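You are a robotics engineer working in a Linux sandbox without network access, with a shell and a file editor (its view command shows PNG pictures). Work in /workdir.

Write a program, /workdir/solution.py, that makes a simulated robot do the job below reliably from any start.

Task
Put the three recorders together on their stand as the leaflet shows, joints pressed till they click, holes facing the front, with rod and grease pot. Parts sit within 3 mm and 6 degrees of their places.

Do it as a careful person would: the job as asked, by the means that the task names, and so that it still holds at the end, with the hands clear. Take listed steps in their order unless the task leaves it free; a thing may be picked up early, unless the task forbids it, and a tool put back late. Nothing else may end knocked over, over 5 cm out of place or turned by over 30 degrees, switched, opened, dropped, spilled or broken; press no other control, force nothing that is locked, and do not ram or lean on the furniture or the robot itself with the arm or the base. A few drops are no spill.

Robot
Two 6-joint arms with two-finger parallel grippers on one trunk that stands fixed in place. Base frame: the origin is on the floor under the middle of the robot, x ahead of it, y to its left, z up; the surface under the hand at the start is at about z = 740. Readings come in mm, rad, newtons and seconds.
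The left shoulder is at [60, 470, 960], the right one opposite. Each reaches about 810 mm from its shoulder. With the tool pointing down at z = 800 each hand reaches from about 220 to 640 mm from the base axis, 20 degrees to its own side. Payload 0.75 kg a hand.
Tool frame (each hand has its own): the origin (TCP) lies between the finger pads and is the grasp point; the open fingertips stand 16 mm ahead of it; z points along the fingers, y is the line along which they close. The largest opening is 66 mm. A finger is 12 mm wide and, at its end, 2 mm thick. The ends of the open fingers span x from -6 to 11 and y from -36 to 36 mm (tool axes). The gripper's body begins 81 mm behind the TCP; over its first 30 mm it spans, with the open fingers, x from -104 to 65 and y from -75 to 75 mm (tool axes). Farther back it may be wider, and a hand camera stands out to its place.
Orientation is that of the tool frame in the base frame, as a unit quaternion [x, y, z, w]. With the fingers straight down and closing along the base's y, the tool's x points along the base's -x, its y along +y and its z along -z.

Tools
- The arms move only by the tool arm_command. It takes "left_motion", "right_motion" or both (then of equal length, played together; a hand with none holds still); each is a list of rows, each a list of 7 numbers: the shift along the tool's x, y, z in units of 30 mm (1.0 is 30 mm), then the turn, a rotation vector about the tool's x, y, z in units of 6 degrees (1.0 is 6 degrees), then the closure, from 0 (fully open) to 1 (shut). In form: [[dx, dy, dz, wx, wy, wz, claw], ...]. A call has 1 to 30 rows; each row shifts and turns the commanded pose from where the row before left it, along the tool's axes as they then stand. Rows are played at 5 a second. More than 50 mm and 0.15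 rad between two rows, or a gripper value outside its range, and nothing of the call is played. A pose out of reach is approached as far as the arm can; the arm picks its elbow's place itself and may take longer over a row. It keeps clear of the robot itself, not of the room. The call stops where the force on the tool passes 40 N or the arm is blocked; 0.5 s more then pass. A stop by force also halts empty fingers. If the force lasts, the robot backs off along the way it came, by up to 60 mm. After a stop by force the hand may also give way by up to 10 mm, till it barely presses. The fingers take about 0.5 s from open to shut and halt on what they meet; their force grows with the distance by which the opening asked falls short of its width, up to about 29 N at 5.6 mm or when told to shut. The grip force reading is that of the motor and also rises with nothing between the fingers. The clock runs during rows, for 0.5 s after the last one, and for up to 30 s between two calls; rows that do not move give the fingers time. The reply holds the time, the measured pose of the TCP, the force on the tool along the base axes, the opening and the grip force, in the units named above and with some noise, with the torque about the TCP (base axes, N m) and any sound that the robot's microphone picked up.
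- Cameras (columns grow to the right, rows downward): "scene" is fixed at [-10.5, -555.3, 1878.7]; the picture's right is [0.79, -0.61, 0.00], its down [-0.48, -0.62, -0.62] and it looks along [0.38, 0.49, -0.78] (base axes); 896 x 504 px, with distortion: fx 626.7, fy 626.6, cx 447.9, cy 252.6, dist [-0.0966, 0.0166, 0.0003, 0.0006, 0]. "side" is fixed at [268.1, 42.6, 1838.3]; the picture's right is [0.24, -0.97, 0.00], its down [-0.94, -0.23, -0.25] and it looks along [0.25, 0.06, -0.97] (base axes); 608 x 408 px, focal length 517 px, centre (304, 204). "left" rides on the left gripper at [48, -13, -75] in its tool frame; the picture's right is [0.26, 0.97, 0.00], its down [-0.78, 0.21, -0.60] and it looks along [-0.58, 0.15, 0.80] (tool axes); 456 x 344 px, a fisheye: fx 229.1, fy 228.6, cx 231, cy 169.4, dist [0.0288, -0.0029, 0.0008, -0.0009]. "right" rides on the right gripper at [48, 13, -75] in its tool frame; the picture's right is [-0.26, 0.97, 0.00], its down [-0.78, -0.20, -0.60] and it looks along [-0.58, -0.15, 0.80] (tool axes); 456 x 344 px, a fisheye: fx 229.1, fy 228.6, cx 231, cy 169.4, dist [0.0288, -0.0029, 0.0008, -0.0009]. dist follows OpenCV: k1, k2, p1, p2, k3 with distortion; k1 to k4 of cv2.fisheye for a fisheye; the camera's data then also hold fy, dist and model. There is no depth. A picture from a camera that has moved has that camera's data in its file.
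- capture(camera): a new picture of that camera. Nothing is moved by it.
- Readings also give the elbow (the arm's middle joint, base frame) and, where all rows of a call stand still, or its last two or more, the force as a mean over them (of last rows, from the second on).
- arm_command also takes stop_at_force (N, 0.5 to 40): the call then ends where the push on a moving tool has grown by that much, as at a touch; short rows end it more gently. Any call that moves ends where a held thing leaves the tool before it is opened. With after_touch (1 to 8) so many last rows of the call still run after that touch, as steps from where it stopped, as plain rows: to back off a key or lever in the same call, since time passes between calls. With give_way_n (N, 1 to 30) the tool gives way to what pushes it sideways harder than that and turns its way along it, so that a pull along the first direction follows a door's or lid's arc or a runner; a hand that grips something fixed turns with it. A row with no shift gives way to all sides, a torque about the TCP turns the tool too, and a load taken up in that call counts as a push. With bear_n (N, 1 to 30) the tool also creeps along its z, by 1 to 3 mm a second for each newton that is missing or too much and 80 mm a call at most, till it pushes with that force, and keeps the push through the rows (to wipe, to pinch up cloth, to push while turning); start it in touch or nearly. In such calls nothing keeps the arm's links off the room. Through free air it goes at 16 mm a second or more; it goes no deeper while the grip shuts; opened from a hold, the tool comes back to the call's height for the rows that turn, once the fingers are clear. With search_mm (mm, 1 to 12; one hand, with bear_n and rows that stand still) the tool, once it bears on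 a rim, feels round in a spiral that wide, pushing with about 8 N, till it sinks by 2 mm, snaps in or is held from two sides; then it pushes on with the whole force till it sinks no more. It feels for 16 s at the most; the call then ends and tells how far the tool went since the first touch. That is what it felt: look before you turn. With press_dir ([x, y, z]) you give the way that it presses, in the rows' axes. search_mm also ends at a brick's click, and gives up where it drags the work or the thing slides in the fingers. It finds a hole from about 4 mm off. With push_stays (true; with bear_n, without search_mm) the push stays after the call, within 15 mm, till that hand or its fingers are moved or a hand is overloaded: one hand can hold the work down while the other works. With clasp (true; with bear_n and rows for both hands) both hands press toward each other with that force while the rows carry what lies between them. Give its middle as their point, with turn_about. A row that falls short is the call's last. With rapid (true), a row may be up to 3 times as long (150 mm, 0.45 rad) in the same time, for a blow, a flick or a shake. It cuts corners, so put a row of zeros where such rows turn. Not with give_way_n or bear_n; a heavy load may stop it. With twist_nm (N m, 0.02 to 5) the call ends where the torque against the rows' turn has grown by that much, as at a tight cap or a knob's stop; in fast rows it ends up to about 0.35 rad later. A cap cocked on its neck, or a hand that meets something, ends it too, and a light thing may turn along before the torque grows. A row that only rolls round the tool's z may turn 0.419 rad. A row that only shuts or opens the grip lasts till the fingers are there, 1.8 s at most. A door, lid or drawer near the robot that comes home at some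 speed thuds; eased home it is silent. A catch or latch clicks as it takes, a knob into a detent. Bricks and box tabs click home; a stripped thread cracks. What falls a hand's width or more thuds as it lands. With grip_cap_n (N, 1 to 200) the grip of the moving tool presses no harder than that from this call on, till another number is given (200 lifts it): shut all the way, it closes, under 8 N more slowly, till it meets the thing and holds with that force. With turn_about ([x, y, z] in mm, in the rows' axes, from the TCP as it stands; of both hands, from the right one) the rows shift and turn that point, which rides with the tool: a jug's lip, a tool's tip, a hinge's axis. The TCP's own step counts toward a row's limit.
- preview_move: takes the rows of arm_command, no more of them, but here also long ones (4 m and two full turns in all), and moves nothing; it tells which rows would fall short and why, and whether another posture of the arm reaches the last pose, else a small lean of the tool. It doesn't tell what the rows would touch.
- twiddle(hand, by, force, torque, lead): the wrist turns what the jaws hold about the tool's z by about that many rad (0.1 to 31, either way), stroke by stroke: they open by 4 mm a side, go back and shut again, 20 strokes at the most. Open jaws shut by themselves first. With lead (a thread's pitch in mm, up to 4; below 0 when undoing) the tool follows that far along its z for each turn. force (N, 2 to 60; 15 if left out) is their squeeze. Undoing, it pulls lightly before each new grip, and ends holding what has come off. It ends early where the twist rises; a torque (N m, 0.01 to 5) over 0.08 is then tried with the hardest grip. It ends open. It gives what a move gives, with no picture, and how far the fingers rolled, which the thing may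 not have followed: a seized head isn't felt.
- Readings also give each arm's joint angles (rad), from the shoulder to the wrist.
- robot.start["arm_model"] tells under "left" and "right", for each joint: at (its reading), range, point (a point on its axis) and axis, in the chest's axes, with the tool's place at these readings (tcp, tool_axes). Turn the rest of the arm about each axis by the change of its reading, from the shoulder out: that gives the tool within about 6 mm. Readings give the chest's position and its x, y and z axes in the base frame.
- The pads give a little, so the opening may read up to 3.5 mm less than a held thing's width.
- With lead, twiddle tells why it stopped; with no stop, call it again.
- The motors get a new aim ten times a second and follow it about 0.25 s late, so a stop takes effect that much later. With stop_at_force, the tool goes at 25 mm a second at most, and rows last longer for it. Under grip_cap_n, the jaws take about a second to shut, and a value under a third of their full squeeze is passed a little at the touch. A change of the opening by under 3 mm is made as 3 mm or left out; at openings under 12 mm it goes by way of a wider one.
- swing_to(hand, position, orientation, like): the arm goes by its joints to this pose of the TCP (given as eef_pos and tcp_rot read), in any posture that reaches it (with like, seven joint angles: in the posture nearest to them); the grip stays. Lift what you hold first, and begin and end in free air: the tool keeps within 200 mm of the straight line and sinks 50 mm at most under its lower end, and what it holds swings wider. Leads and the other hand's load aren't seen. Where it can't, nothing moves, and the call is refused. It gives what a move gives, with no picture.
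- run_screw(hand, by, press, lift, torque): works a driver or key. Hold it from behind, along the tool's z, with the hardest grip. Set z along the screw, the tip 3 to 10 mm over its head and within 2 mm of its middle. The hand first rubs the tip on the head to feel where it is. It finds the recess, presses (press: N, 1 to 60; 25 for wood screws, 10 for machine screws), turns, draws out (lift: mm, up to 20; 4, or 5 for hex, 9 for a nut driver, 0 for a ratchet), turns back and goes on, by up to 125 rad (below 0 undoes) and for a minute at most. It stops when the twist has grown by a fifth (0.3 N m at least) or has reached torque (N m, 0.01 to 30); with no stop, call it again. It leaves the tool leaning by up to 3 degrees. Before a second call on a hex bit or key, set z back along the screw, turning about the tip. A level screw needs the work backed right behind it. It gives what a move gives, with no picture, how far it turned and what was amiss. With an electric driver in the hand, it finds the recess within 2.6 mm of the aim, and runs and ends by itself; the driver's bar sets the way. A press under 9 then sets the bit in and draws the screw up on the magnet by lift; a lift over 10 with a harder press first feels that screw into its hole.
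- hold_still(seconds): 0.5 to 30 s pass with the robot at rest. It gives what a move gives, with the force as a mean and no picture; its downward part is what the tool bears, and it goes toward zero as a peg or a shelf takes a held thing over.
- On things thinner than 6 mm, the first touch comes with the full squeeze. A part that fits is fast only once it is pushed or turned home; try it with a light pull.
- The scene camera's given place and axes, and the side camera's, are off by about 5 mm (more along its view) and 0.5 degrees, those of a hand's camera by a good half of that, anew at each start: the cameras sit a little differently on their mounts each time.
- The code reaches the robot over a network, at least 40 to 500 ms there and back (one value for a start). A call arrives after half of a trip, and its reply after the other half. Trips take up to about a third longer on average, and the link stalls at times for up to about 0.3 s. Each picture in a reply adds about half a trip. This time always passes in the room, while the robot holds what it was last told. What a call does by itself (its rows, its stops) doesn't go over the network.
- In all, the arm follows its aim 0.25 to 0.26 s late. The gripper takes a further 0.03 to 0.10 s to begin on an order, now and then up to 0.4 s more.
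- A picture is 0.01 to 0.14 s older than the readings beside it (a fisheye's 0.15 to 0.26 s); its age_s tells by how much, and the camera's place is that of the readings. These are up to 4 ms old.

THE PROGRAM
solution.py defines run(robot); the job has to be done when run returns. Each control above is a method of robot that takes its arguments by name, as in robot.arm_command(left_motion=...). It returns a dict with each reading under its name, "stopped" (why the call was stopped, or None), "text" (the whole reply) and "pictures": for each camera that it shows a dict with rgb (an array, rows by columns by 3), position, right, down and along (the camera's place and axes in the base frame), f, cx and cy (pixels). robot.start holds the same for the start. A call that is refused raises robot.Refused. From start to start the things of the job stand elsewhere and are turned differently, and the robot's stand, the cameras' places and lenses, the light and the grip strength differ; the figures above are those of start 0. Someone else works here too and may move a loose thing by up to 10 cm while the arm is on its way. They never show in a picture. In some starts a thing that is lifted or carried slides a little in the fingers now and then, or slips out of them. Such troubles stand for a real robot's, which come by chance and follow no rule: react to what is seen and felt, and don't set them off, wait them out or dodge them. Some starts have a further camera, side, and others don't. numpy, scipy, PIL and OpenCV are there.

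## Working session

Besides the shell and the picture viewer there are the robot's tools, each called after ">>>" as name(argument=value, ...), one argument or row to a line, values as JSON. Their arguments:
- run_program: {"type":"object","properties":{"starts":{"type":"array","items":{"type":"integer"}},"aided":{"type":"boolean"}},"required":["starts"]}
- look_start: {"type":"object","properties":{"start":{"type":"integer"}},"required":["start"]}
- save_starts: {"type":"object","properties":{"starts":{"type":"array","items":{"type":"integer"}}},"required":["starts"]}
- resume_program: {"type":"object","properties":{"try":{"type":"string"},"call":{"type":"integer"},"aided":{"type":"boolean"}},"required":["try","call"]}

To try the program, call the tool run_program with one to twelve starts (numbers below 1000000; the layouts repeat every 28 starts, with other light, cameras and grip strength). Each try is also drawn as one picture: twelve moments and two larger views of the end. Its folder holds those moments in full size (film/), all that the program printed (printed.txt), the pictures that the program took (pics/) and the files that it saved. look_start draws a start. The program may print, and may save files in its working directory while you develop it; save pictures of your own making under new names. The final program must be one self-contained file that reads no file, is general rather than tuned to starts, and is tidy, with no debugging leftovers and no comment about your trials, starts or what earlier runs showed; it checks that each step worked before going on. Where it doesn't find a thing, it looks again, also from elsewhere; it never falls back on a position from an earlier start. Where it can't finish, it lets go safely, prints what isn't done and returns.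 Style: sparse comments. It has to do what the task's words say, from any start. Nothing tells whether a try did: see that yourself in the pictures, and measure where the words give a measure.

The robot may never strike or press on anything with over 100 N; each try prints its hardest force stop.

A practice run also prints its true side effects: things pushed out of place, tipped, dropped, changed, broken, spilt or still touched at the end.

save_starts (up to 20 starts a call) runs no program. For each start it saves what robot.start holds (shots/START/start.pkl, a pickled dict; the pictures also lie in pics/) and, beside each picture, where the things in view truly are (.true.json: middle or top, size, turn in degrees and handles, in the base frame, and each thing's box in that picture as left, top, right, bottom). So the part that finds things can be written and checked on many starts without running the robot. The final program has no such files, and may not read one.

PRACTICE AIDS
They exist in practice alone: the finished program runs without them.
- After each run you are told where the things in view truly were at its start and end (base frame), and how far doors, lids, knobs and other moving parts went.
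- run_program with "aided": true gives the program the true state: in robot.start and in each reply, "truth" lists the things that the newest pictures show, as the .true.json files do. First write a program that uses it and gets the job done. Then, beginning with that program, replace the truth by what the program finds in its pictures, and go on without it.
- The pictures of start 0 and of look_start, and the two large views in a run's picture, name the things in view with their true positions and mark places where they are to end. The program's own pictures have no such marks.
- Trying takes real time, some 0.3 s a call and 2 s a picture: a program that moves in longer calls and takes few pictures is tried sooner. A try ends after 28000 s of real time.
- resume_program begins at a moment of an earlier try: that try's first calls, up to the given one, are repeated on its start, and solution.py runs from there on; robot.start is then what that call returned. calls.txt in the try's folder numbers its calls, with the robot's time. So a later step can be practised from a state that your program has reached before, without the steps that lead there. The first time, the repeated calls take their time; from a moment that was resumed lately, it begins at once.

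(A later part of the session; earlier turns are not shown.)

```bash
cd /workdir; ls; wc -l src/*.py; cat dl.sh; ls runs | tail -20
```

```text
__pycache__
armfit.py
ba.pkl
ba.py
dl.sh
dump.py
ev.py
feas.py
fr.py
hr.pkl
hr.py
mont.py
mv.py
o1.txt
o2.txt
off.py
old
pics
prof.py
rolls.py
runs
shapes.py
shots
solution.py
src
start0
t.py
unw.py
v
   148 src/a_geom.py
    75 src/b_kin.py
   270 src/c_solid.py
   133 src/d_parts.py
   120 src/dev.py
   265 src/e_world.py
   171 src/f_find.py
   135 src/g_room.py
   190 src/h_motion.py
   143 src/i_plan.py
   340 src/j_watch.py
   504 src/k_job.py
  2494 total
#!/bin/bash
# dl.sh RUN [pattern to drop]
grep -v '^ *#[0-9]* [a-z]* *$' /workdir/runs/$1*/dev.txt | sed 's/np.float[0-9]*//g; s/^ *//' | cut -c1-175 | grep -v "^END\|^hint" | grep -v "${2:-zzzz}"
011_start22
012_start22
013_start22
014_start1
014_start9
015_start1
015_start2
015_start21
015_start7
016_start0
016_start1
017_start1
017_start13
018_start13
019_start3
019_start4
020_start12
020_start17
020_start4
020_start5
```

```bash
cd /workdir; cat src/k_job.py
```

```text
from j_watch import *

# ---------------------------------------------------------------- the job

SIZES = ("black", "cream", "brown")
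JOINED = ("middle", "head")
FIRM = 33.0
ORDER = [c + " foot" for c in SIZES] + ["pot"] + [c + " middle" for c in SIZES] + ["rod"] + [c + " head" for c in SIZES]


class Job(Watch):

    def __init__(self, robot):
        super().__init__(robot)
        self.grasps, self.done, self.silent = {}, [], []

    def seat(self, thing):
        """What thing goes on, its place there, and how deep it enters."""
        stand = self.stand.pose
        if thing.kind == "foot":
            return self.stand, stand @ shift(PEGS[thing.colour][0], 0, STAND_TOP), PEGS[thing.colour][2] - STAND_TOP
        if thing.kind == "pot":
            return self.stand, stand @ shift(*RING, STAND_TOP), 6.0
        if thing.kind == "rod":
            return self.stand, stand @ shift(*SOCKET, STAND_TOP), 38.0
        below = self.things[thing.colour + (" foot" if thing.kind == "middle" else " middle")]
        depth = (LOW_TENON if thing.kind == "middle" else TOP_TENON) * SCALES[thing.colour][0]
        return below, pose(stand[:3, :3], apply(below.pose, EZ * (below.length - depth))), depth

    def placings(self, arm, thing):
        """The cost of setting thing on its seat with each of its grasps."""
        grasps = self.grasps[thing]
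        _, place, depth = self.seat(thing)
        cost = berths(self.world, arm, thing, place, grasps.poses, grasps.opening, depth + 20)[0] + grasps.cost
        if thing.kind == "foot":
            return np.minimum(cost, grasps.any_way_round(cost) + 4)
        return cost if thing.colour in SIZES else grasps.any_way_round(cost)

    def best(self, cost, n):
        order = np.argsort(cost + self.rng.uniform(0, 1.0, len(cost)))[:n]
        return order[np.isfinite(cost[order])]

    def exchange(self, thing, giver, holds, hold_cost, cost):
        """The best hand-over from one of holds to a grasp of the other hand: (cost, hold, grasp, postures)."""
        grasps = self.grasps[thing]
        i, j = (a.ravel() for a in np.meshgrid(self.best(hold_cost, 30), self.best(cost, 2400 // min(len(holds), 30))))
        if len(i):
            spare = apart(holds[i], grasps.poses[j], grasps.opening)
            total = np.where(spare > 1.5, hold_cost[i] + cost[j] + 4 * short_of(spare, 10, 8) ** 2, np.inf)
            for k in self.best(total, 8):
                extra, q = meeting(self.world, thing, {giver.name: holds[i[k]], self.other(giver).name: grasps.poses[j[k]]}, self.rng)
                if q:
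                    return total[k] + extra, i[k], j[k], q
        return np.inf, None, None, None

    def choose_pick(self, thing):
        grasps, ways = self.grasps[thing], []
        placing = {arm: self.placings(arm, thing) for arm in self.arms.values()}
        for arm in self.arms.values():
            cost, q = berths(self.world, arm, thing, thing.pose, grasps.poses, grasps.opening, 45)
            cost = cost + self.rng.uniform(0, 0.3, len(cost))
            direct = cost + placing[arm]
            cost = cost + grasps.cost
            ways.append((direct.min(), arm, direct.argmin(), q))
            relay = thing.stands and thing.pose[2, 2] > 0.9
            ways.append((cost.min() + (7 if relay else 30), arm, cost.argmin(), q))
            if direct.min() > 5 and not relay:
                total, k, _, _ = self.exchange(thing, arm, grasps.poses, cost, placing[self.other(arm)])
                ways.append((total + 4, arm, k, q))
        trace("ways", *[f"{w[1].name[0]} {w[0]:.1f}" for w in ways])
        cost, arm, k, q = min(ways, key=lambda way: way[0])
        if not np.isfinite(cost):
            raise Trouble(f"no hand can reach the {thing.name}")
        return arm, k, q[1, k]

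    def hold(self, arm, thing):
        """Note that thing now sits between the arm's fingers."""
        L = inv(arm.pose) @ thing.pose
        axis = L[:3, 2]
        pinch = L[:3, 3] - axis * (L[:3, 3] @ axis) if abs(axis[2]) < 0.9 else L[:3, 3] - axis * L[2, 3] / axis[2]
        R = rot(np.cross(axis, unit(axis * (1, 0, 1))))
        roll = self.world.doubt(thing, arm, thing.pose)[5, 5]
        self.world.put(thing, arm, pose(R, pinch * (1, 0, 1) - R @ pinch) @ L, np.r_[np.zeros(5), np.sqrt(roll)])
        arm.load, arm.span = thing, arm.gap
        self.unsettle(thing, 1.0)

    def close_in(self, arm, thing, grasps, k, before):
        """Bring the open fingers round thing, and shut them."""
        expected = thing.pose
        self.go(arm, before)
        self.grip(arm, grasps.opening)
        for back in (BACK_OFF - 8, 0):
            seen = thing in self.look(arm.name)
            change = gap_between(expected, thing.pose) / spread(15, 20) if thing.known else np.ones(6)
            if np.abs(change).max() >= 1 or thing.doubted or thing.parent and thing.parent.solids and thing.parent.doubted:
                raise Trouble(f"the {thing.name} is not where it was")
            T = thing.pose @ grasps.poses[k]
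            if back:
                self.settle(arm, T @ shift(z=-back), within=1.5, tries=2)
        if not seen:
            trace("UNSEEN", thing.name)
        if self.glide(arm, T, 0.4):
            self.glide(arm, arm.pose @ shift(z=-BACK_OFF))
            raise Trouble(f"the hand met something at the {thing.name}")
        off = self.settle(arm, T)
        self.grip(arm, 0)
        width = girth(thing, grasps.height[k])
        trace("took", thing.name, arm.name, "h %.0f tilt %.0f off %.1f gap %.1f of %.1f" % (grasps.height[k], grasps.tilt[k], off, arm.gap, width))
        if not max(width - 7, 0.25 * width) < arm.gap < width + 3:
            self.let_go(arm, thing)
            self.world.loosen(thing, spread(3, 1))
            raise Trouble(f"the fingers missed the {thing.name}")

    def let_go(self, arm, thing):
        arm.load = None
        self.grip(arm, self.grasps[thing].opening)
        self.glide(arm, arm.pose @ shift(z=-BACK_OFF), 0.5)
        self.grip(arm, OPENING)

    def pick(self, thing):
        if thing.parent is None and thing.home is None or thing.fallen:
            arm = self.overlook(thing.middle)
            if arm:
                self.look(arm.name)
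            self.review()
            if thing.colour in SIZES and thing.pose[2, 2] > 0.9:
                self.gauge(thing, 3 * DEG)
        self.review()
        self.world.loosen(thing, spread(0.5, 0.2))
        self.grasps[thing] = Grasps(thing)
        arm, k, before = self.choose_pick(thing)
        self.close_in(arm, thing, self.grasps[thing], k, before)
        thing.home = thing.pose
        self.hold(arm, thing)
        self.glide(arm, moved(arm.pose, EZ * 45), 0.4)
        self.look(arm.name)

    def hand_over(self, thing, k, q):
        giver = thing.parent
        taker = self.other(giver)
        self.go(giver, q[giver.name][0])
        self.unsettle(thing, 1.0)
        self.look(giver.name)
        self.close_in(taker, thing, self.grasps[thing], k, q[taker.name][1])
        self.hold(taker, thing)
        self.let_go(giver, thing)
        self.look(giver.name)
        self.look(taker.name)

    def approach(self, thing):
        """The best way to set thing on its seat from the present grasp: cost, turn about the seat and posture above it."""
        _, place, depth = self.seat(thing)
        angles = wrap(np.arange(1 if thing.kind in JOINED else 36) * 10 * DEG)
        cost, q = berths(self.world, thing.parent, thing, place @ turn(2, angles), inv(thing.local)[None], self.grasps[thing].opening, depth + 14)
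        if thing.kind == "foot":
            cost = cost + 3 * (angles != 0) + np.abs(angles) / 2
        k = cost.argmin()
        return cost[k], turn(2, angles[k]), q[2, k]

    def regrasp(self, thing, urge):
        """Pass thing to the other hand, over the table if it can stand, unless its grasp will do. Returns whether it was passed."""
        grasps, giver, direct = self.grasps[thing], thing.parent, self.approach(thing)[0]
        if direct < 7 + urge:
            return False
        onward = self.placings(self.other(giver), thing)
        if thing.stands:
            cost, place, above = self.stopover(thing, onward)
            trace("relay", thing.name, "direct %.1f over %.1f" % (direct, cost))
            if np.isfinite(direct) and direct < cost + 2 + urge:
                return False
            if np.isfinite(cost):
                self.set_down(thing, place, above)
                return True
        held = (giver, inv(thing.local)[None], np.zeros(1))
        cost, _, k, q = self.exchange(thing, *held, onward)
        trace("regrasp", thing.name, "direct %.1f over %.1f" % (direct, cost))
        if direct < cost + 4 + urge:
            return False
        if q is None:
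            back = grasps.poses[self.best(self.placings(giver, thing), 12)]
            some = self.best(grasps.cost, 300)
            i, j = (a.ravel() for a in np.meshgrid(np.arange(len(back)), some))
            cost = np.full(len(grasps.cost), np.inf)
            if len(back):
                room = apart(back[i], grasps.poses[j], grasps.opening).reshape(len(some), -1)
                cost[some] = grasps.cost[some] + 6 * np.mean(room < 8, 1)
            _, _, k, q = self.exchange(thing, *held, cost)
        if q is None:
            self.put_back(thing)
        else:
            self.hand_over(thing, k, q)
        return True

    def free_places(self, thing, resting):
        """Places for a held thing to rest on the table like this: costs, places and postures above them."""
        x, y, yaw, roll = self.rng.uniform((290, -400, -np.pi, -np.pi), (680, 600, np.pi, np.pi), (3000, 4)).T
        arm, places = thing.parent, flat(x, y, TABLE_Z, yaw) @ resting @ turn(2, roll)
        free = clearance(places, load_balls(thing, np.eye(4)), Room(self.world, arm, alone=True).scene, floor=False)
        places, free = places[free > 20], free[free > 20]
        cost, q = berths(self.world, arm, thing, places, inv(thing.local)[None], self.grasps[thing].opening, 45)
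        return cost + 3 * short_of(free, FAR, 20), places, q[2]

    def stopover(self, thing, onward):
        """Where to stand a held thing so that the other hand can take it on: cost, place and posture above it."""
        taker, grasps = self.other(thing.parent), self.grasps[thing]
        cost, places, above = self.free_places(thing, np.eye(4))
        reach = np.linalg.norm(places[:, :3, 3] - taker.chain.base[:3, 3], axis=1)
        ways = [(cost[k] + (berths(self.world, taker, thing, places[k], grasps.poses, grasps.opening, 45)[0] + onward).min(), k)
                for k in self.best(cost + np.maximum(reach - 620, 0) / 15, 12)]
        total, k = min(ways, default=(np.inf, None))
        return (total, places[k], above[k]) if ways else (total, None, None)

    def put_back(self, thing):
        """Put a held thing where it came from, or else on a free spot of the table."""
        cost, q = berths(self.world, thing.parent, thing, thing.home[None], inv(thing.local)[None], self.grasps[thing].opening, 45)
        ways = [(cost, thing.home[None], q[2])]
        for resting in [np.eye(4)] * thing.stands + [shift(0, -thing.length / 2, thing.radius) @ LYING]:
            ways.append(self.free_places(thing, resting))
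        for cost, places, above in ways:
            for k in self.best(cost, 1):
                thing.fallen = True
                return self.set_down(thing, places[k], above[k])
        raise Trouble(f"no place to put down the {thing.name}")

    def set_down(self, thing, place, above):
        arm = thing.parent
        self.go(arm, above)
        self.unsettle(thing, 1.0)
        self.look(arm.name)
        self.glide(arm, moved(place, 6 * EZ) @ inv(thing.local), 0.3)
        self.settle(arm, moved(place, 3 * EZ) @ inv(thing.local), within=1.5, tries=2)
        self.glide(arm, moved(place, -1 * EZ) @ inv(thing.local), 0.15)
        doubt = spread((2, 2, 0.1), (0.1, 0.1, 5)) if place[2, 2] > 0.99 else spread(3, 3)
        self.world.put(thing, None, pose(place[:3, :3], (*thing.pose[:2, 3], place[2, 3])), doubt)
        self.let_go(arm, thing)
        self.look(arm.name)

    def observe(self, thing, base, point):
        """Have the free hand look at point, where thing is about to meet base."""
        arm = self.other(thing.parent)
        prior = self.world.doubt(thing, base, pose(p=point))[:2, :2]
        cost, q, C = viewpoints(self.world, arm, point, (110, 330), (5, 45), 22, self.rng, 2000, above=(0, 22))
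        if not len(q):
            return
        sight = point - C[:, :3, 3]
        distance = np.linalg.norm(sight, axis=1)
        across = unit(np.cross(sight, EZ))[:, :2] / (0.15 + distance / 500)[:, None]
        left = np.trace(np.linalg.inv(np.linalg.inv(prior) + across[:, :, None] * across[:, None]), axis1=1, axis2=2)
        score = 6 * np.sqrt(left / np.trace(prior)) + 0.3 * cost + distance / 150 + 0.3 * np.abs(q - arm.q).max(1)
        points = point + np.array([(x, y, z) for x, y in ((6, 0), (-6, 0), (0, 6), (0, -6)) for z in (-30, -12, 10, 25, 50)])
        order = np.argsort(score)[:40]
        score = [score[k] - 5 * in_sight(self.world, arm, q[k], points, thing.radius + 12).mean() for k in order]
        self.travel(arm, q[order[np.argmin(score)]])
        self.look(arm.name)

    def line_up(self, thing):
        """Bring thing just above its seat. Returns its place."""
        arm, expected = thing.parent, self.stand.pose
        cost, around, above = self.approach(thing)

        def check():
            if self.stand.doubted or np.abs(gap_between(expected, self.stand.pose) / spread(8, 5)).max() > 1:
                raise Trouble("the stand is not where it was")

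        self.go(arm, above)
        self.unsettle(thing, 1.5)
        self.world.loosen(self.seat(thing)[0], spread((0.3, 0.3, 0), 0))
        self.look(arm.name)
        check()
        if thing.kind in JOINED or thing.kind == "foot" and thing.belief is None and around[0, 0] == 1:
            found = self.gauge(thing, 1.4 * DEG)
            if thing.kind in JOINED and self.roll_doubt(thing) > 1.7 * DEG:
                found = self.show(thing)
                self.go(arm, above)
                self.unsettle(thing, 1.5, roll=0.3)
                self.look(arm.name)
            check()
            if not found or abs(wrap(yaw_of(thing.pose) - yaw_of(expected))) > 25 * DEG:
                raise Trouble(f"the {thing.name} faces another way")
        for k in range(5):
            base, place, depth = self.seat(thing)
            self.settle(arm, place @ around @ shift(z=depth + 10) @ inv(thing.local), thing.local[:3, 3], within=2.5)
            mouth = apply(place, EZ * (depth + 3))
            doubt = np.sqrt(np.linalg.eigvalsh(self.world.doubt(thing, base, pose(p=mouth))[:2, :2]))
            trace("doubt", doubt, "roll %.1f" % (self.roll_doubt(thing) / DEG))
            if k and doubt[1] < 0.5 or k == 4:
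                break
            self.observe(thing, base, mouth)
            check()
        return place @ around

    def insert(self, thing):
        arm, place = thing.parent, self.line_up(thing)
        base, _, depth = self.seat(thing)

        def at(z):
            return place @ shift(z=z) @ inv(thing.local)

        def height():
            return apply(inv(place), thing.pose[:3, 3])[2]

        self.heard.clear()
        for k in range(16):
            x, y, z = apply(inv(place), thing.pose[:3, 3])
            trace("creep %.1f %.1f %.1f" % (x, y, z - depth), self.reply[arm.name + "_force"])
            lower = z - 3
            if z < depth + 4.5:
                if np.hypot(x, y) < 0.5 + 0.04 * k:
                    break
                lower = z - 0.7 if z > depth + 1.8 else depth + 7
            self.play(arm, self.postures(arm, at(lower)[None])[1:])
        self.glide(arm, at(max(depth - 6, 0)), 0.15)
        trace("entered %.1f of %.1f" % (height(), depth), apply(inv(place), thing.pose[:3, 3])[:2], self.reply[arm.name + "_force"])
        if thing.kind in JOINED:
            if depth > 13 and height() < depth - 3:
                self.glide(arm, at(5), 0.15)
            entered = self.press(arm, at(0), 2.5, depth - 3) > 12 and height() < depth - 3 or self.clicked
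        else:
            if height() > depth - 3:
                self.bear(arm, at(height()), 3)
            if height() < depth - 3:
                self.glide(arm, at(-0.5), 0.25)
                for _ in range(2):
                    if height() > 1.0:
                        self.bear(arm, at(height() - 1), 2)
            trace("lowered %.1f" % height(), self.reply[arm.name + "_force"])
            entered = height() < 3
        self.relax(arm)
        if not entered:
            self.glide(arm, moved(arm.pose, EZ * (depth + 14 - height())), 0.25)
            self.unsettle(thing, 2.0)
            raise Trouble(f"the {thing.name} did not go in")
        self.seated(thing, self.clicked or thing.kind not in JOINED)
        self.let_go(arm, thing)
        self.look(arm.name)

    @property
    def clicked(self):
        return "snap" in str(self.heard)

    def press(self, arm, T, give, rim=np.inf):
        """Push ever harder towards the tool pose T, until a click, a firm stop or a slide past T. Returns the greatest force."""
        hardest = 0.0
        for k in range(18):
            above = arm.pose[2, 3] - T[2, 3]
            if self.clicked or hardest > FIRM or above < -give or k > 3 and above > rim:
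                break
            self.bear(arm, moved(T, EZ * above), 3)
            hardest = max(hardest, self.reply.get(arm.name + "_mean force", EZ)[2])
        trace("pressed", k, self.heard, hardest, "%.1f" % above)
        return hardest

    def seated(self, thing, home):
        base, place, _ = self.seat(thing)
        roll = np.sqrt(self.world.doubt(thing, self.stand, thing.pose)[5, 5] + (2 * DEG) ** 2)
        local = flat(*apply(inv(base.pose), place[:3, 3] + EZ * (0 if home else 3)), yaw_of(inv(base.pose) @ thing.pose))
        doubt = spread((0.6, 0.6, 0.2) if base is self.stand else 0.2, 0.3) if home else spread((0.4, 0.4, 1), 2)
        self.world.put(thing, base, local, np.r_[doubt[:5], roll])
        self.world.loosen(self.stand, spread((0.3, 0.3, 0), (0, 0, 0.1)))
        if base is not self.stand:
            self.world.loosen(self.things[thing.colour + " foot"], spread((0.5, 0.5, 0), (0.3, 0.3, 2)))
        if home:
            self.done.append(thing)

    def built(self, colour):
        return [thing for thing in self.things.values() if thing.colour == colour and thing.within(self.stand)]

    def choose_turn(self, parts, choices, by):
        """The best way for a free hand to take one of the choices (part: grasps) and turn it: cost, arm, part, grasp, posture."""
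        ways = []
        for arm in self.free_arms():
            for part, grasps in choices.items():
                cost, q = turnings(self.world, arm, parts, part, grasps, by)
                ways += [(cost[k], arm, part, k, q[k]) for k in self.best(cost, 1)]
        if not ways:
            return np.inf, None, None, None, None
        return min(ways, key=lambda way: way[0])

    def drive_home(self, thing):
        """Take a joint that has not clicked yet above a shoulder, where the fingers can't slide far, and press again."""
        spots = [(thing.length - 2, 0)] if thing.kind == "middle" else [(s * thing.length, c) for s, c in ((0.33, 0), (0.22, 1), (0.91, 2))]
        grasps = Grasps(thing, spots)
        _, arm, _, k, before = self.choose_turn(self.built(thing.colour), {thing: grasps}, 0)
        if arm is None:
            raise Trouble(f"no hand can press the {thing.name}")
        self.heard.clear()
        self.close_in(arm, thing, grasps, k, before)
        place = self.seat(thing)[1]
        try:
            firm = self.press(arm, place @ turn(2, yaw_of(inv(place) @ thing.pose)) @ grasps.poses[k], 14) > FIRM
            if firm and not self.clicked:
                self.silent.append(thing)
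            self.seated(thing, self.clicked or self.silent.count(thing) > 1)
            self.relax(arm)
        finally:
            self.let_go(arm, thing)
        self.look(arm.name)

    def swivel(self, parts, by):
        """Turn what stands on a peg, as far towards by as a hand can in one go."""
        for by in [by / n for n in (1, 2, 4) if n == 1 or abs(by / n) > 10 * DEG]:
            cost, arm, part, k, q = self.choose_turn(parts, {part: self.grasps[part] for part in parts}, by)
            if cost < 9:
                break
        trace("swivel", part and part.name, "by %.1f cost %.1f" % (by / DEG, cost))
        if arm is None:
            raise Trouble(f"no hand can turn the {parts[0].name}")
        self.close_in(arm, part, self.grasps[part], k, q)
        before, axis = arm.pose, pose(p=parts[0].pose[:3, 3])
        poses = axis @ turn(2, np.linspace(0, by, int(abs(by) / 0.05) + 2)) @ inv(axis) @ before
        try:
            self.follow(arm, self.postures(arm, poses), 0.4)
            self.settle(arm, poses[-1], within=0.5, tries=2)
        finally:
            turned = yaw_of(arm.pose @ inv(before))
            trace("turned %.1f" % (turned / DEG))
            parts[0].local = parts[0].local @ turn(2, turned)
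            self.world.loosen(parts[0], spread((0.6, 0.6, 0), (0.1, 0.1, 2 + abs(turned))))
            self.let_go(arm, part)
        self.look(arm.name)

    def askew(self, parts):
        return wrap(np.array([yaw_of(part.pose) for part in parts]) - yaw_of(self.stand.pose))

    def trim(self, colour):
        """Turn a recorder, as far as it is built, until its holes face the front."""
        parts = self.built(colour)
        for k in range(12):
            try:
                self.review()
                found = all([self.gauge(part, 1.2 * DEG) for part in parts])
                off = self.askew(parts)
                by = -(off.max() + off.min()) / 2
                trace("askew", colour, off / DEG, found, [round(self.roll_doubt(p) / DEG, 1) for p in parts])
                slack = min(1 + 0.25 * k, 2) * DEG
                if found and (abs(by) < slack or np.abs(off).max() < slack + 1.4 * DEG):
                    return
                self.swivel(parts, by if found or abs(by) > 20 * DEG else 60 * DEG)
            except Trouble as trouble:
                print(trouble)

    def install(self, thing):
        for attempt in range(12):
            try:
                self.review()
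                if thing.within(self.stand):
                    self.drive_home(thing)
                else:
                    if thing.parent not in self.arms.values():
                        self.pick(thing)
                    if not self.regrasp(thing, 2 * attempt):
                        self.insert(thing)
            except Trouble as trouble:
                print(trouble)
            if thing in self.done:
                return
        raise Trouble(f"gave up on the {thing.name}")

    def assemble(self):
        for name in ORDER:
            thing = self.things[name]
            if thing not in self.done:
                self.install(thing)
                if thing.colour in SIZES:
                    self.trim(thing.colour)
                self.checkpoint(name)

    def withdraw(self):
        """Put down what the hands still hold, and take them clear."""
        for arm in self.arms.values():
            try:
                if arm.load is not None:
                    self.put_back(arm.load)
            except Trouble as trouble:
                print(trouble)
        for arm in list(self.arms.values()) * 2:
            try:
                self.park(arm)
            except Trouble as trouble:
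                print(trouble)

    def report(self):
        left = [name for name in ORDER if self.things[name] not in self.done]
        crooked = [t.name for t in self.done if t.colour in SIZES and (t.belief is not None or abs(self.askew([t])[0]) > 6 * DEG)]
        silent = [t.name for t in self.done if self.silent.count(t) > 1]
        if silent:
            print("Pressed firmly, but no click heard:", ", ".join(silent))
        if left:
            print("Not in place:", ", ".join(left))
        if crooked:
            print("Holes not facing the front:", ", ".join(crooked))
        if not (left or crooked or silent):
            print("All three recorders, the rod and the pot are in place.")


def run(robot):
    job = Job(robot)
    try:
        job.survey()
        job.assemble()
    except Trouble as trouble:
        print(trouble)
    job.withdraw()
    job.report()
```

```bash
cd /workdir; cat src/i_plan.py src/dev.py; cat solution.py
```

```text
from h_motion import *

# ---------------------------------------------------------------- choosing grasps and viewpoints

BACK_OFF = 45.0
PAD_X = 3.0


def short_of(value, enough, span):
    return np.maximum(enough - value, 0) / span


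def girth(thing, height):
    """Width of a turned thing under a pad at this height."""
    return 2 * thing.solids[0].radius(height + np.linspace(-5, 5, 5)).max()


class Grasps:
    """Tool poses in a thing's own axes, each with a cost and the opening to approach it with."""

    def __init__(self, thing, spots=None):
        kind, L = thing.kind, thing.length
        across = (-45, -30, -15, 0, 15, 30, 45)
        if spots:
            holds = [(height, t, 0, cost + (t / 30) ** 2) for height, cost in spots for t in across]
        elif kind == "foot":
            holds = [(0.43 * L, t, 0, 0.0) for t in (-30, -15, 0, 15, 30, 45, 60)]
            holds += [(0.86 * L, t, 0, 1.0 - t / 150) for t in (0, 15, 30, 45, 60, 75, 90)]
        elif kind == "pot":
            holds = [(16.5, t, 10, 1.0 - t / 90) for t in (30, 45, 60, 75, 90)]
        else:
            spots = {"middle": np.arange(0.2, 0.81, 0.1), "head": (0.12, 0.36, 0.48, 0.6, 0.79), "rod": (0.5, 0.68, 0.82, 0.93)}[kind]
            best = {"middle": 0.5, "head": 0.45, "rod": 0.82}[kind]
            holds = [(s * L, t, 0, abs(s - best) * L / 40 + 2 * (s < 0.15) + (t / 40) ** 2) for s in spots for t in across]
        found, first = [], 0.0
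        if thing.fallen and abs(thing.pose[2, 2]) < 0.7:
            first = np.arctan2(thing.pose[2, 1], thing.pose[2, 0])
            holds += [(height, 0, back, cost + back / 4) for height, t, _, cost in holds if t == 30 for back in (7, 11.5)]
        for height, tilt, back, cost in holds:
            for around in first + np.arange(24) * 15 * DEG:
                out = heading(around) * np.cos(tilt * DEG) + EZ * np.sin(tilt * DEG)
                for side in (1, -1):
                    G = tool_pose(EZ * height, -out, side * np.cross(heading(around + np.pi / 2), out))
                    found.append((G @ shift(-PAD_X, 0, -back), cost, height, tilt))
        self.poses, self.cost, self.height, self.tilt = (np.array(column) for column in zip(*found))
        self.opening = max(girth(thing, h) for h in set(self.height)) + 13

    def any_way_round(self, cost):
        return np.broadcast_to(cost.reshape(-1, 24, 2).min(1, keepdims=True), (len(cost) // 48, 24, 2)).ravel()


def rate(chain, stations):
    """Cost and postures for a hand that goes through stations [(poses, room, least clearance)] in straight lines."""
    q = np.array([chain.inverse(T) for T, _, _ in stations])
    bend = np.abs(q[..., 4]).min(0)
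    ok = (chain.slack(q).min(0) > 0.1) & (bend > 0.22) & (q[..., 2].min(0) > 0.55) & (np.abs(np.diff(q, axis=0)).max((0, -1), initial=0) < 0.9)
    cost = np.where(ok, 3 * short_of(chain.slack(q).min(0), 0.35, 0.25) + 2 * short_of(bend, 0.55, 0.3)
                    + 3 * short_of(q[..., 2].min(0), 1.0, 0.45) + 0.15 * np.abs(q[0, ..., 3]) + 0.05 * np.abs(q[0, ..., 5]), np.inf)
    tight = np.zeros(cost.shape)
    for postures, (_, room, least) in zip(q, stations):
        ok = np.isfinite(tight + cost)
        spare = room.clear(postures[ok]) - least
        tight[ok] = np.maximum(tight[ok], np.where(spare < 0, np.inf, 4 * short_of(spare, 8, 8) ** 2))
    cost = cost + tight
    pick = cost.argmin(0)
    return cost.min(0), q[:, pick, np.arange(len(pick))]


def berths(world, arm, thing, place, G, opening, rise):
    """Rate grasps G of a thing at place. The stations are: on it, backed off, and raised with it."""
    T = place @ G
    room, wide = (Room(world, arm, gap, skip=[thing], alone=True) for gap in (opening, OPENING))
    cost, q = rate(arm.chain, [(T, room, 1.5), (T @ shift(z=-BACK_OFF), wide, 5), (moved(T, EZ * rise), room, 6)])
    own = clearance(G, PALM_BALLS, [(thing.solids, np.eye(4))], floor=False)
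    return np.where(own > 6, cost, np.inf), q


def apart(first, second, opening):
    """Clearance between two hands that hold one thing by these grasps, while either comes or goes."""
    balls = hand_balls(opening)
    hand = [(solids, shift(y=side * (opening / 2 + d))) for side, solids in FINGERS.items() for d in (0, -8)] + [(PALM, np.eye(4))]
    least = clearance(inv(first) @ second, balls, hand, floor=False)
    for a, b in ((first, second), (second, first)):
        for back in (15, BACK_OFF):
            ok = least > 0
            least[ok] = np.minimum(least[ok], clearance((inv(a) @ b)[ok] @ shift(z=-back), balls, hand, floor=False))
    return least


def meeting(world, thing, grasps, rng, handy=np.zeros((0, 4, 4))):
    """Where two hands (poses in its axes, by name) can both get at thing: the cost, and their postures there and backed off."""
    left, right = grasps["left"], grasps["right"]
    across = unit(right[:3, 2] - left[:3, 2])
    frame = tool_pose((left[:3, 3] + right[:3, 3]) / 2, right[:3, 2] + left[:3, 2] + 1e-3 * left[:3, 0], across)
    frame = frame @ inv(tool_pose((0, 0, 0), EX, EY))
    n = 700
    where = rng.uniform((300, -90, 900), (520, 130, 1180), (n, 3))
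    pitch = np.where(rng.random(n) < 0.7, rng.normal(0.7, 0.6, n), rng.uniform(-np.pi, np.pi, n))
    place = pose(spin(2, rng.normal(0, 0.3, n)) @ spin(0, rng.normal(0, 0.3, n)) @ spin(1, pitch), where) @ inv(frame)
    place = np.r_[place, handy]
    cost, postures = np.r_[(where[:, 2] - 900) / 120, np.full(len(handy), -3)], {}
    for hand, arm in world.arms.items():
        T = place @ grasps[hand]
        room = Room(world, arm, OPENING, skip=[thing], alone=True, held=(thing, inv(grasps[hand])))
        extra, postures[hand] = rate(arm.chain, [(T, room, 25), (T @ shift(z=-BACK_OFF - 10), room, 22)])
        cost = cost + extra
    for k in np.argsort(cost)[:10]:
        if np.isfinite(cost[k]):
            _, fore, _, _ = world.arms["left"].chain.links(postures["left"][0, k])
            if clearance(fore[None], FOREARM_BALLS, world.arms["right"].scene(postures["right"][0, k]))[0] > 20:
                return cost[k], {hand: q[:, k] for hand, q in postures.items()}
    return np.inf, None


def viewpoints(world, arm, point, distances, elevations, least, rng, n=900, azimuths=(-np.pi, np.pi), above=(14, 14)):
    """Postures from which the arm's camera sees point so many degrees above the picture's middle: costs, postures, cameras."""
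    rise = rng.uniform(*elevations, n) * DEG
    distance = rng.uniform(*distances, n)
    facing = spin(2, rng.uniform(*azimuths, n)) @ spin(1, -np.pi / 2 - rise) @ spin(2, rng.uniform(-np.pi, np.pi, n))
    C = pose(facing, point - facing[:, :, 2] * distance[:, None]) @ turn(0, -rng.uniform(*above, n) * DEG)
    room = Room(world, arm, OPENING if arm.load is None else None, alone=all(a.load is None for a in world.arms.values()))
    cost, q = rate(arm.chain, [(C @ inv(world.cameras[arm.name].local), room, least)])
    ok = np.isfinite(cost)
    return cost[ok], q[0, ok], C[ok]


def in_sight(world, arm, q, points, slack):
    """Which of the points nothing hides from the arm's camera at posture q, short of slack before them."""
    eye = apply(arm.chain.forward(q), world.cameras[arm.name].local[:3, 3])
    scene = [(t.solids, t.pose) for t in world.placed() if not t.within(arm)] + arm.scene(q)[:2]
    scene += [part for other in world.arms.values() if other is not arm and other.load for part in other.scene()]
    return cast(scene, eye, unit(points - eye))[0] > np.linalg.norm(points - eye, axis=1) - slack


def turnings(world, arm, parts, part, grasps, by):
    """Rate the grasps by which the arm can turn part, and with it all parts, about its axis."""
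    room, wide = (Room(world, arm, gap, skip=parts, alone=True) for gap in (grasps.opening, OPENING))
    T = [part.pose @ turn(2, a) @ grasps.poses for a in np.linspace(0, by, int(abs(by) / 0.4) + 2)]
    back = shift(z=-BACK_OFF)
    cost, q = rate(arm.chain, [(T[0] @ back, wide, 5), *[(each, room, 3) for each in T], (T[-1] @ back, wide, 5)])
    own = clearance(T[0], PALM_BALLS, [(t.solids, t.pose) for t in parts], floor=False)
    beside = clearance(T[0], finger_balls(grasps.opening), [(t.solids, t.pose) for t in parts if t is not part], floor=False)
    return np.where((own > 6) & (beside > 2), cost + grasps.cost, np.inf), q[0]
"""Development helpers: not part of the final program."""
from h_motion import *
import pickle,time,sys; sys.path.insert(0,"/workdir")
np.set_printoptions(precision=2,suppress=True,linewidth=170)
NAMES={'recorder stand':'stand','long felted rest':'long rest','short felted rest':'short rest','cork grease pot':'pot','cleaning rod':'rod','recorder leaflet':'leaflet'}
def short(n): return NAMES.get(n,n.replace(' joint',''))
def truths(lst): return {short(t['name']):t for t in lst or []}
def seed(W,T,s=1.0):
    T=dict(T)
    for r,(size,things) in RESTS.items():
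        for n,(x,y,*_) in things.items():
            if r not in T and n in T: T[r]=dict(yaw=T[n]['yaw'],centre=np.array(T[n]['centre'])-spin(2,T[n]['yaw']*DEG)@(x,y,0))
    T.setdefault('leaflet',dict(centre=(795,190,0),yaw=-90))
    for n,th in W.things.items():
        if n in T and (n in('stand','pot','leaflet') or 'rest' in n or 'foot' in n):
            t=T[n]; W.put(th,None,flat(t['centre'][0],t['centre'][1],740,t['yaw']*DEG),spread((s,s,0.05),(0.02,0.02,s/2)))
    for r,(size,things) in RESTS.items():
        for n,(x,y,*_) in things.items():
            th=W.things[n]; W.put(th,W.things[r],pose(spin(0,-np.pi/2),(x,y-th.length/2,CRADLE_Z)),spread((0.3,0.3,0.7),(0.2,0.2,1)))
def overlay(W,view,scale=2,spacing=2,gain=1.0,robot=False):
    C=W.cameras[view.camera].pose; scene=W.scene(view.camera)
    E=Edges(view,C,scene,range(len(W.placed())),spacing)
    im=cv2.resize(np.clip(view.rgb*gain,0,255).astype(np.uint8),None,fx=scale,fy=scale,interpolation=cv2.INTER_CUBIC)
    for p in (E.pixels+0.5)*scale-0.5: im[int(round(p[1])),int(round(p[0]))]=(0,255,0)
    if robot:
        for solids,T in scene[len(W.placed()):]:
            for s in solids:
                P=apply(T,s.outline((C[:3,3]-T[:3,3])@T[:3,:3],2/view.lens.f[0])[0]); P=P[(P-C[:3,3])@C[:3,2]>5]
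                px=view.project(C,P); px=px[view.inside(px)]
                for p in (px+0.5)*scale-0.5: im[int(round(p[1])),int(round(p[0]))]=(255,0,255)
    return im
def look_pose(target,az,el,dist,up=True):
    d=-(heading(az)*np.cos(el)+EZ*np.sin(el))
    cam=np.array(target)-d*dist
    u=unit(EZ-d*d[2])*(1 if up else -1)
    a=np.arctan2(48,91)
    z=d*np.cos(a)+u*np.sin(a); x=u*np.cos(a)-d*np.sin(a)
    return tool_pose(cam,z,x)@shift(-48,0,75)
class Spy:
    """wraps the robot, logs all calls"""
    def __init__(self,robot):
        self.r=robot; self.start=robot.start; self.Refused=robot.Refused; self.log=[]; self.n=0; self.truth=truths(robot.start.get('truth'))
    def __getattr__(self,name):
        def f(**kw):
            r=getattr(self.r,name)(**kw); self.n+=1
            self.truth.update(truths(r.get('truth')))
            self.last=r; self.log.append((name,kw,{k:v for k,v in r.items() if k not in('pictures','truth')})); return r
        return f
    def save(self): pickle.dump(dict(start=self.start,log=self.log),open('log.pkl','wb'))
from k_job import *
from mont import montage
import gzip,traceback
import k_job,j_watch
def tprint(*w): print(*w); trace('!!',*w)
k_job.print=j_watch.print=tprint
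class DevJob(Job):
    """Job with truth comparison, picture overlays and checkpoints"""
    def __init__(self,robot):
        super().__init__(Spy(robot)); self.base=0
    def look(self,camera):
        W=self.world; reps=[]; fit=W.fit
        W.fit=lambda *a: (reps.append(fit(*a)),reps[-1])[1]
        try: seen=super().look(camera)
        finally: del W.fit
        v=self.view; rep=reps[0]; n=self.base+self.robot.n
        cv2.imwrite('ov_%04d_%s.jpg'%(n,camera),overlay(W,v,2 if camera in HANDS else 1,3)[...,::-1],[1,85])
        T=truths(self.robot.last.get('truth'))
        held=[a.load for a in self.arms.values() if a.load]
        with open('looks.pkl','ab') as f: pickle.dump(dict(n=n,camera=camera,picture=self.robot.last['pictures'][camera],C=W.cameras[camera].pose,
            poses={t.name:t.pose for t in W.placed()},robot=[T for _,T in W.scene(camera)[len(W.placed()):]],truth=T,held=[t.name for t in held],seen=[t.name for t in seen]),f)
        trace('#%d %s'%(n,camera),' '.join('%s:%d/%.1f'%(t.name,k,f) for t,(k,f) in rep.items() if f<0.35 and k>20 or t in held),*[self.err(t,T) for t in held])
        return seen
    drops={}; shows=(); weak=()
    def pick(self,thing):
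        super().pick(thing)
        how=self.drops.pop(thing.name,None); arm=thing.parent
        if how:
            if how=='carry':
                goal=self.free_places(thing,shift(z=90)@pose(thing.pose[:3,:3]))
                k=np.argmin(goal[0]+np.linalg.norm(goal[1][:,:3,3]-thing.pose[:3,3],axis=1)/50); self.go(arm,goal[2][k])
            trace('DROP',thing.name,np.round(thing.middle)); self.grip(arm,min(arm.gap+14,66)); self.glide(arm,arm.pose@shift(z=-30)); self.grip(arm,0)
    def gauge(self,thing,within):
        if thing.name in self.shows and thing.parent in self.arms.values():
            self.shows=[n for n in self.shows if n!=thing.name]; self.unsettle(thing,1); return True
        return super().gauge(thing,within)
    def press(self,arm,T,give,rim=np.inf):
        weak=arm.load is not None and arm.load.name in self.weak
        k_job.FIRM=12.1 if weak else 33.0
        try: return super().press(arm,T,give,rim)
        finally: k_job.FIRM=33.0
    def err(self,t,T=None):
        T=T if T is not None else self.robot.truth
        if t.name not in T or not t.known: return '-'
        tilt=np.arccos(np.clip(t.pose[2,2],-1,1))/DEG
        g=self.stand.middle-self.robot.truth['stand']['centre'] if self.stand.known and 'stand' in self.robot.truth and t is not self.stand else 0
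        return '[%s %s tilt %.1f/%s yaw %.1f/%s]'%(t.name,np.round(t.middle-T[t.name]['centre']-g,1),tilt,T[t.name].get('tilt'),yaw_of(t.pose)/DEG,T[t.name].get('yaw'))
    def checkpoint(self,tag):
        r=self.robot; n=self.base+r.n; self.robot=None; b=self.base; self.base=n; v=self.view; self.view=None; rp=self.reply; self.reply={}
        pickle.dump(self,open('cp_%s.pkl'%tag.replace(' ','_'),'wb')); self.robot=r; self.base=b; self.view=v; self.reply=rp
        trace('== checkpoint',tag,'call',n,'clock',self.reply['clock'],'cpu %.0f'%time.process_time(),self.err(self.stand),*[self.err(t) for t in self.done if t.colour==tag.split()[0]])
def resume(robot,path):
    J=pickle.load(open(path,'rb')); J.robot=Spy(robot); J.reply=robot.start; J.world.note(robot.start); return J
import os
def start_number(): return int(os.getcwd().split('start')[-1])
def full(robot,path=None,stop=None,**tests):
    J=resume(robot,path) if path else DevJob(robot); vars(J).update(tests)
    if stop: k_job.ORDER=ORDER[:ORDER.index(stop)+1]
    try:
        try:
            if not path: J.survey(); J.checkpoint('survey')
            J.assemble()
        except Trouble as e: tprint(e)
        J.withdraw(); J.report()
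    except Exception: traceback.print_exc(file=sys.stdout); trace(traceback.format_exc())
    finally: J.robot.save()
def looks(path):
    with open(path+'/looks.pkl','rb') as f:
        while True:
            try: yield pickle.load(f)
            except EOFError: return
import sys; sys.path.insert(0,'/workdir/src')
from dev import *
J=[c+' '+k for c in SIZES for k in JOINED]
def run(robot):
    n=start_number()
    full(robot,**{4:dict(shows=J,weak=J)}.get(n,{}))
```

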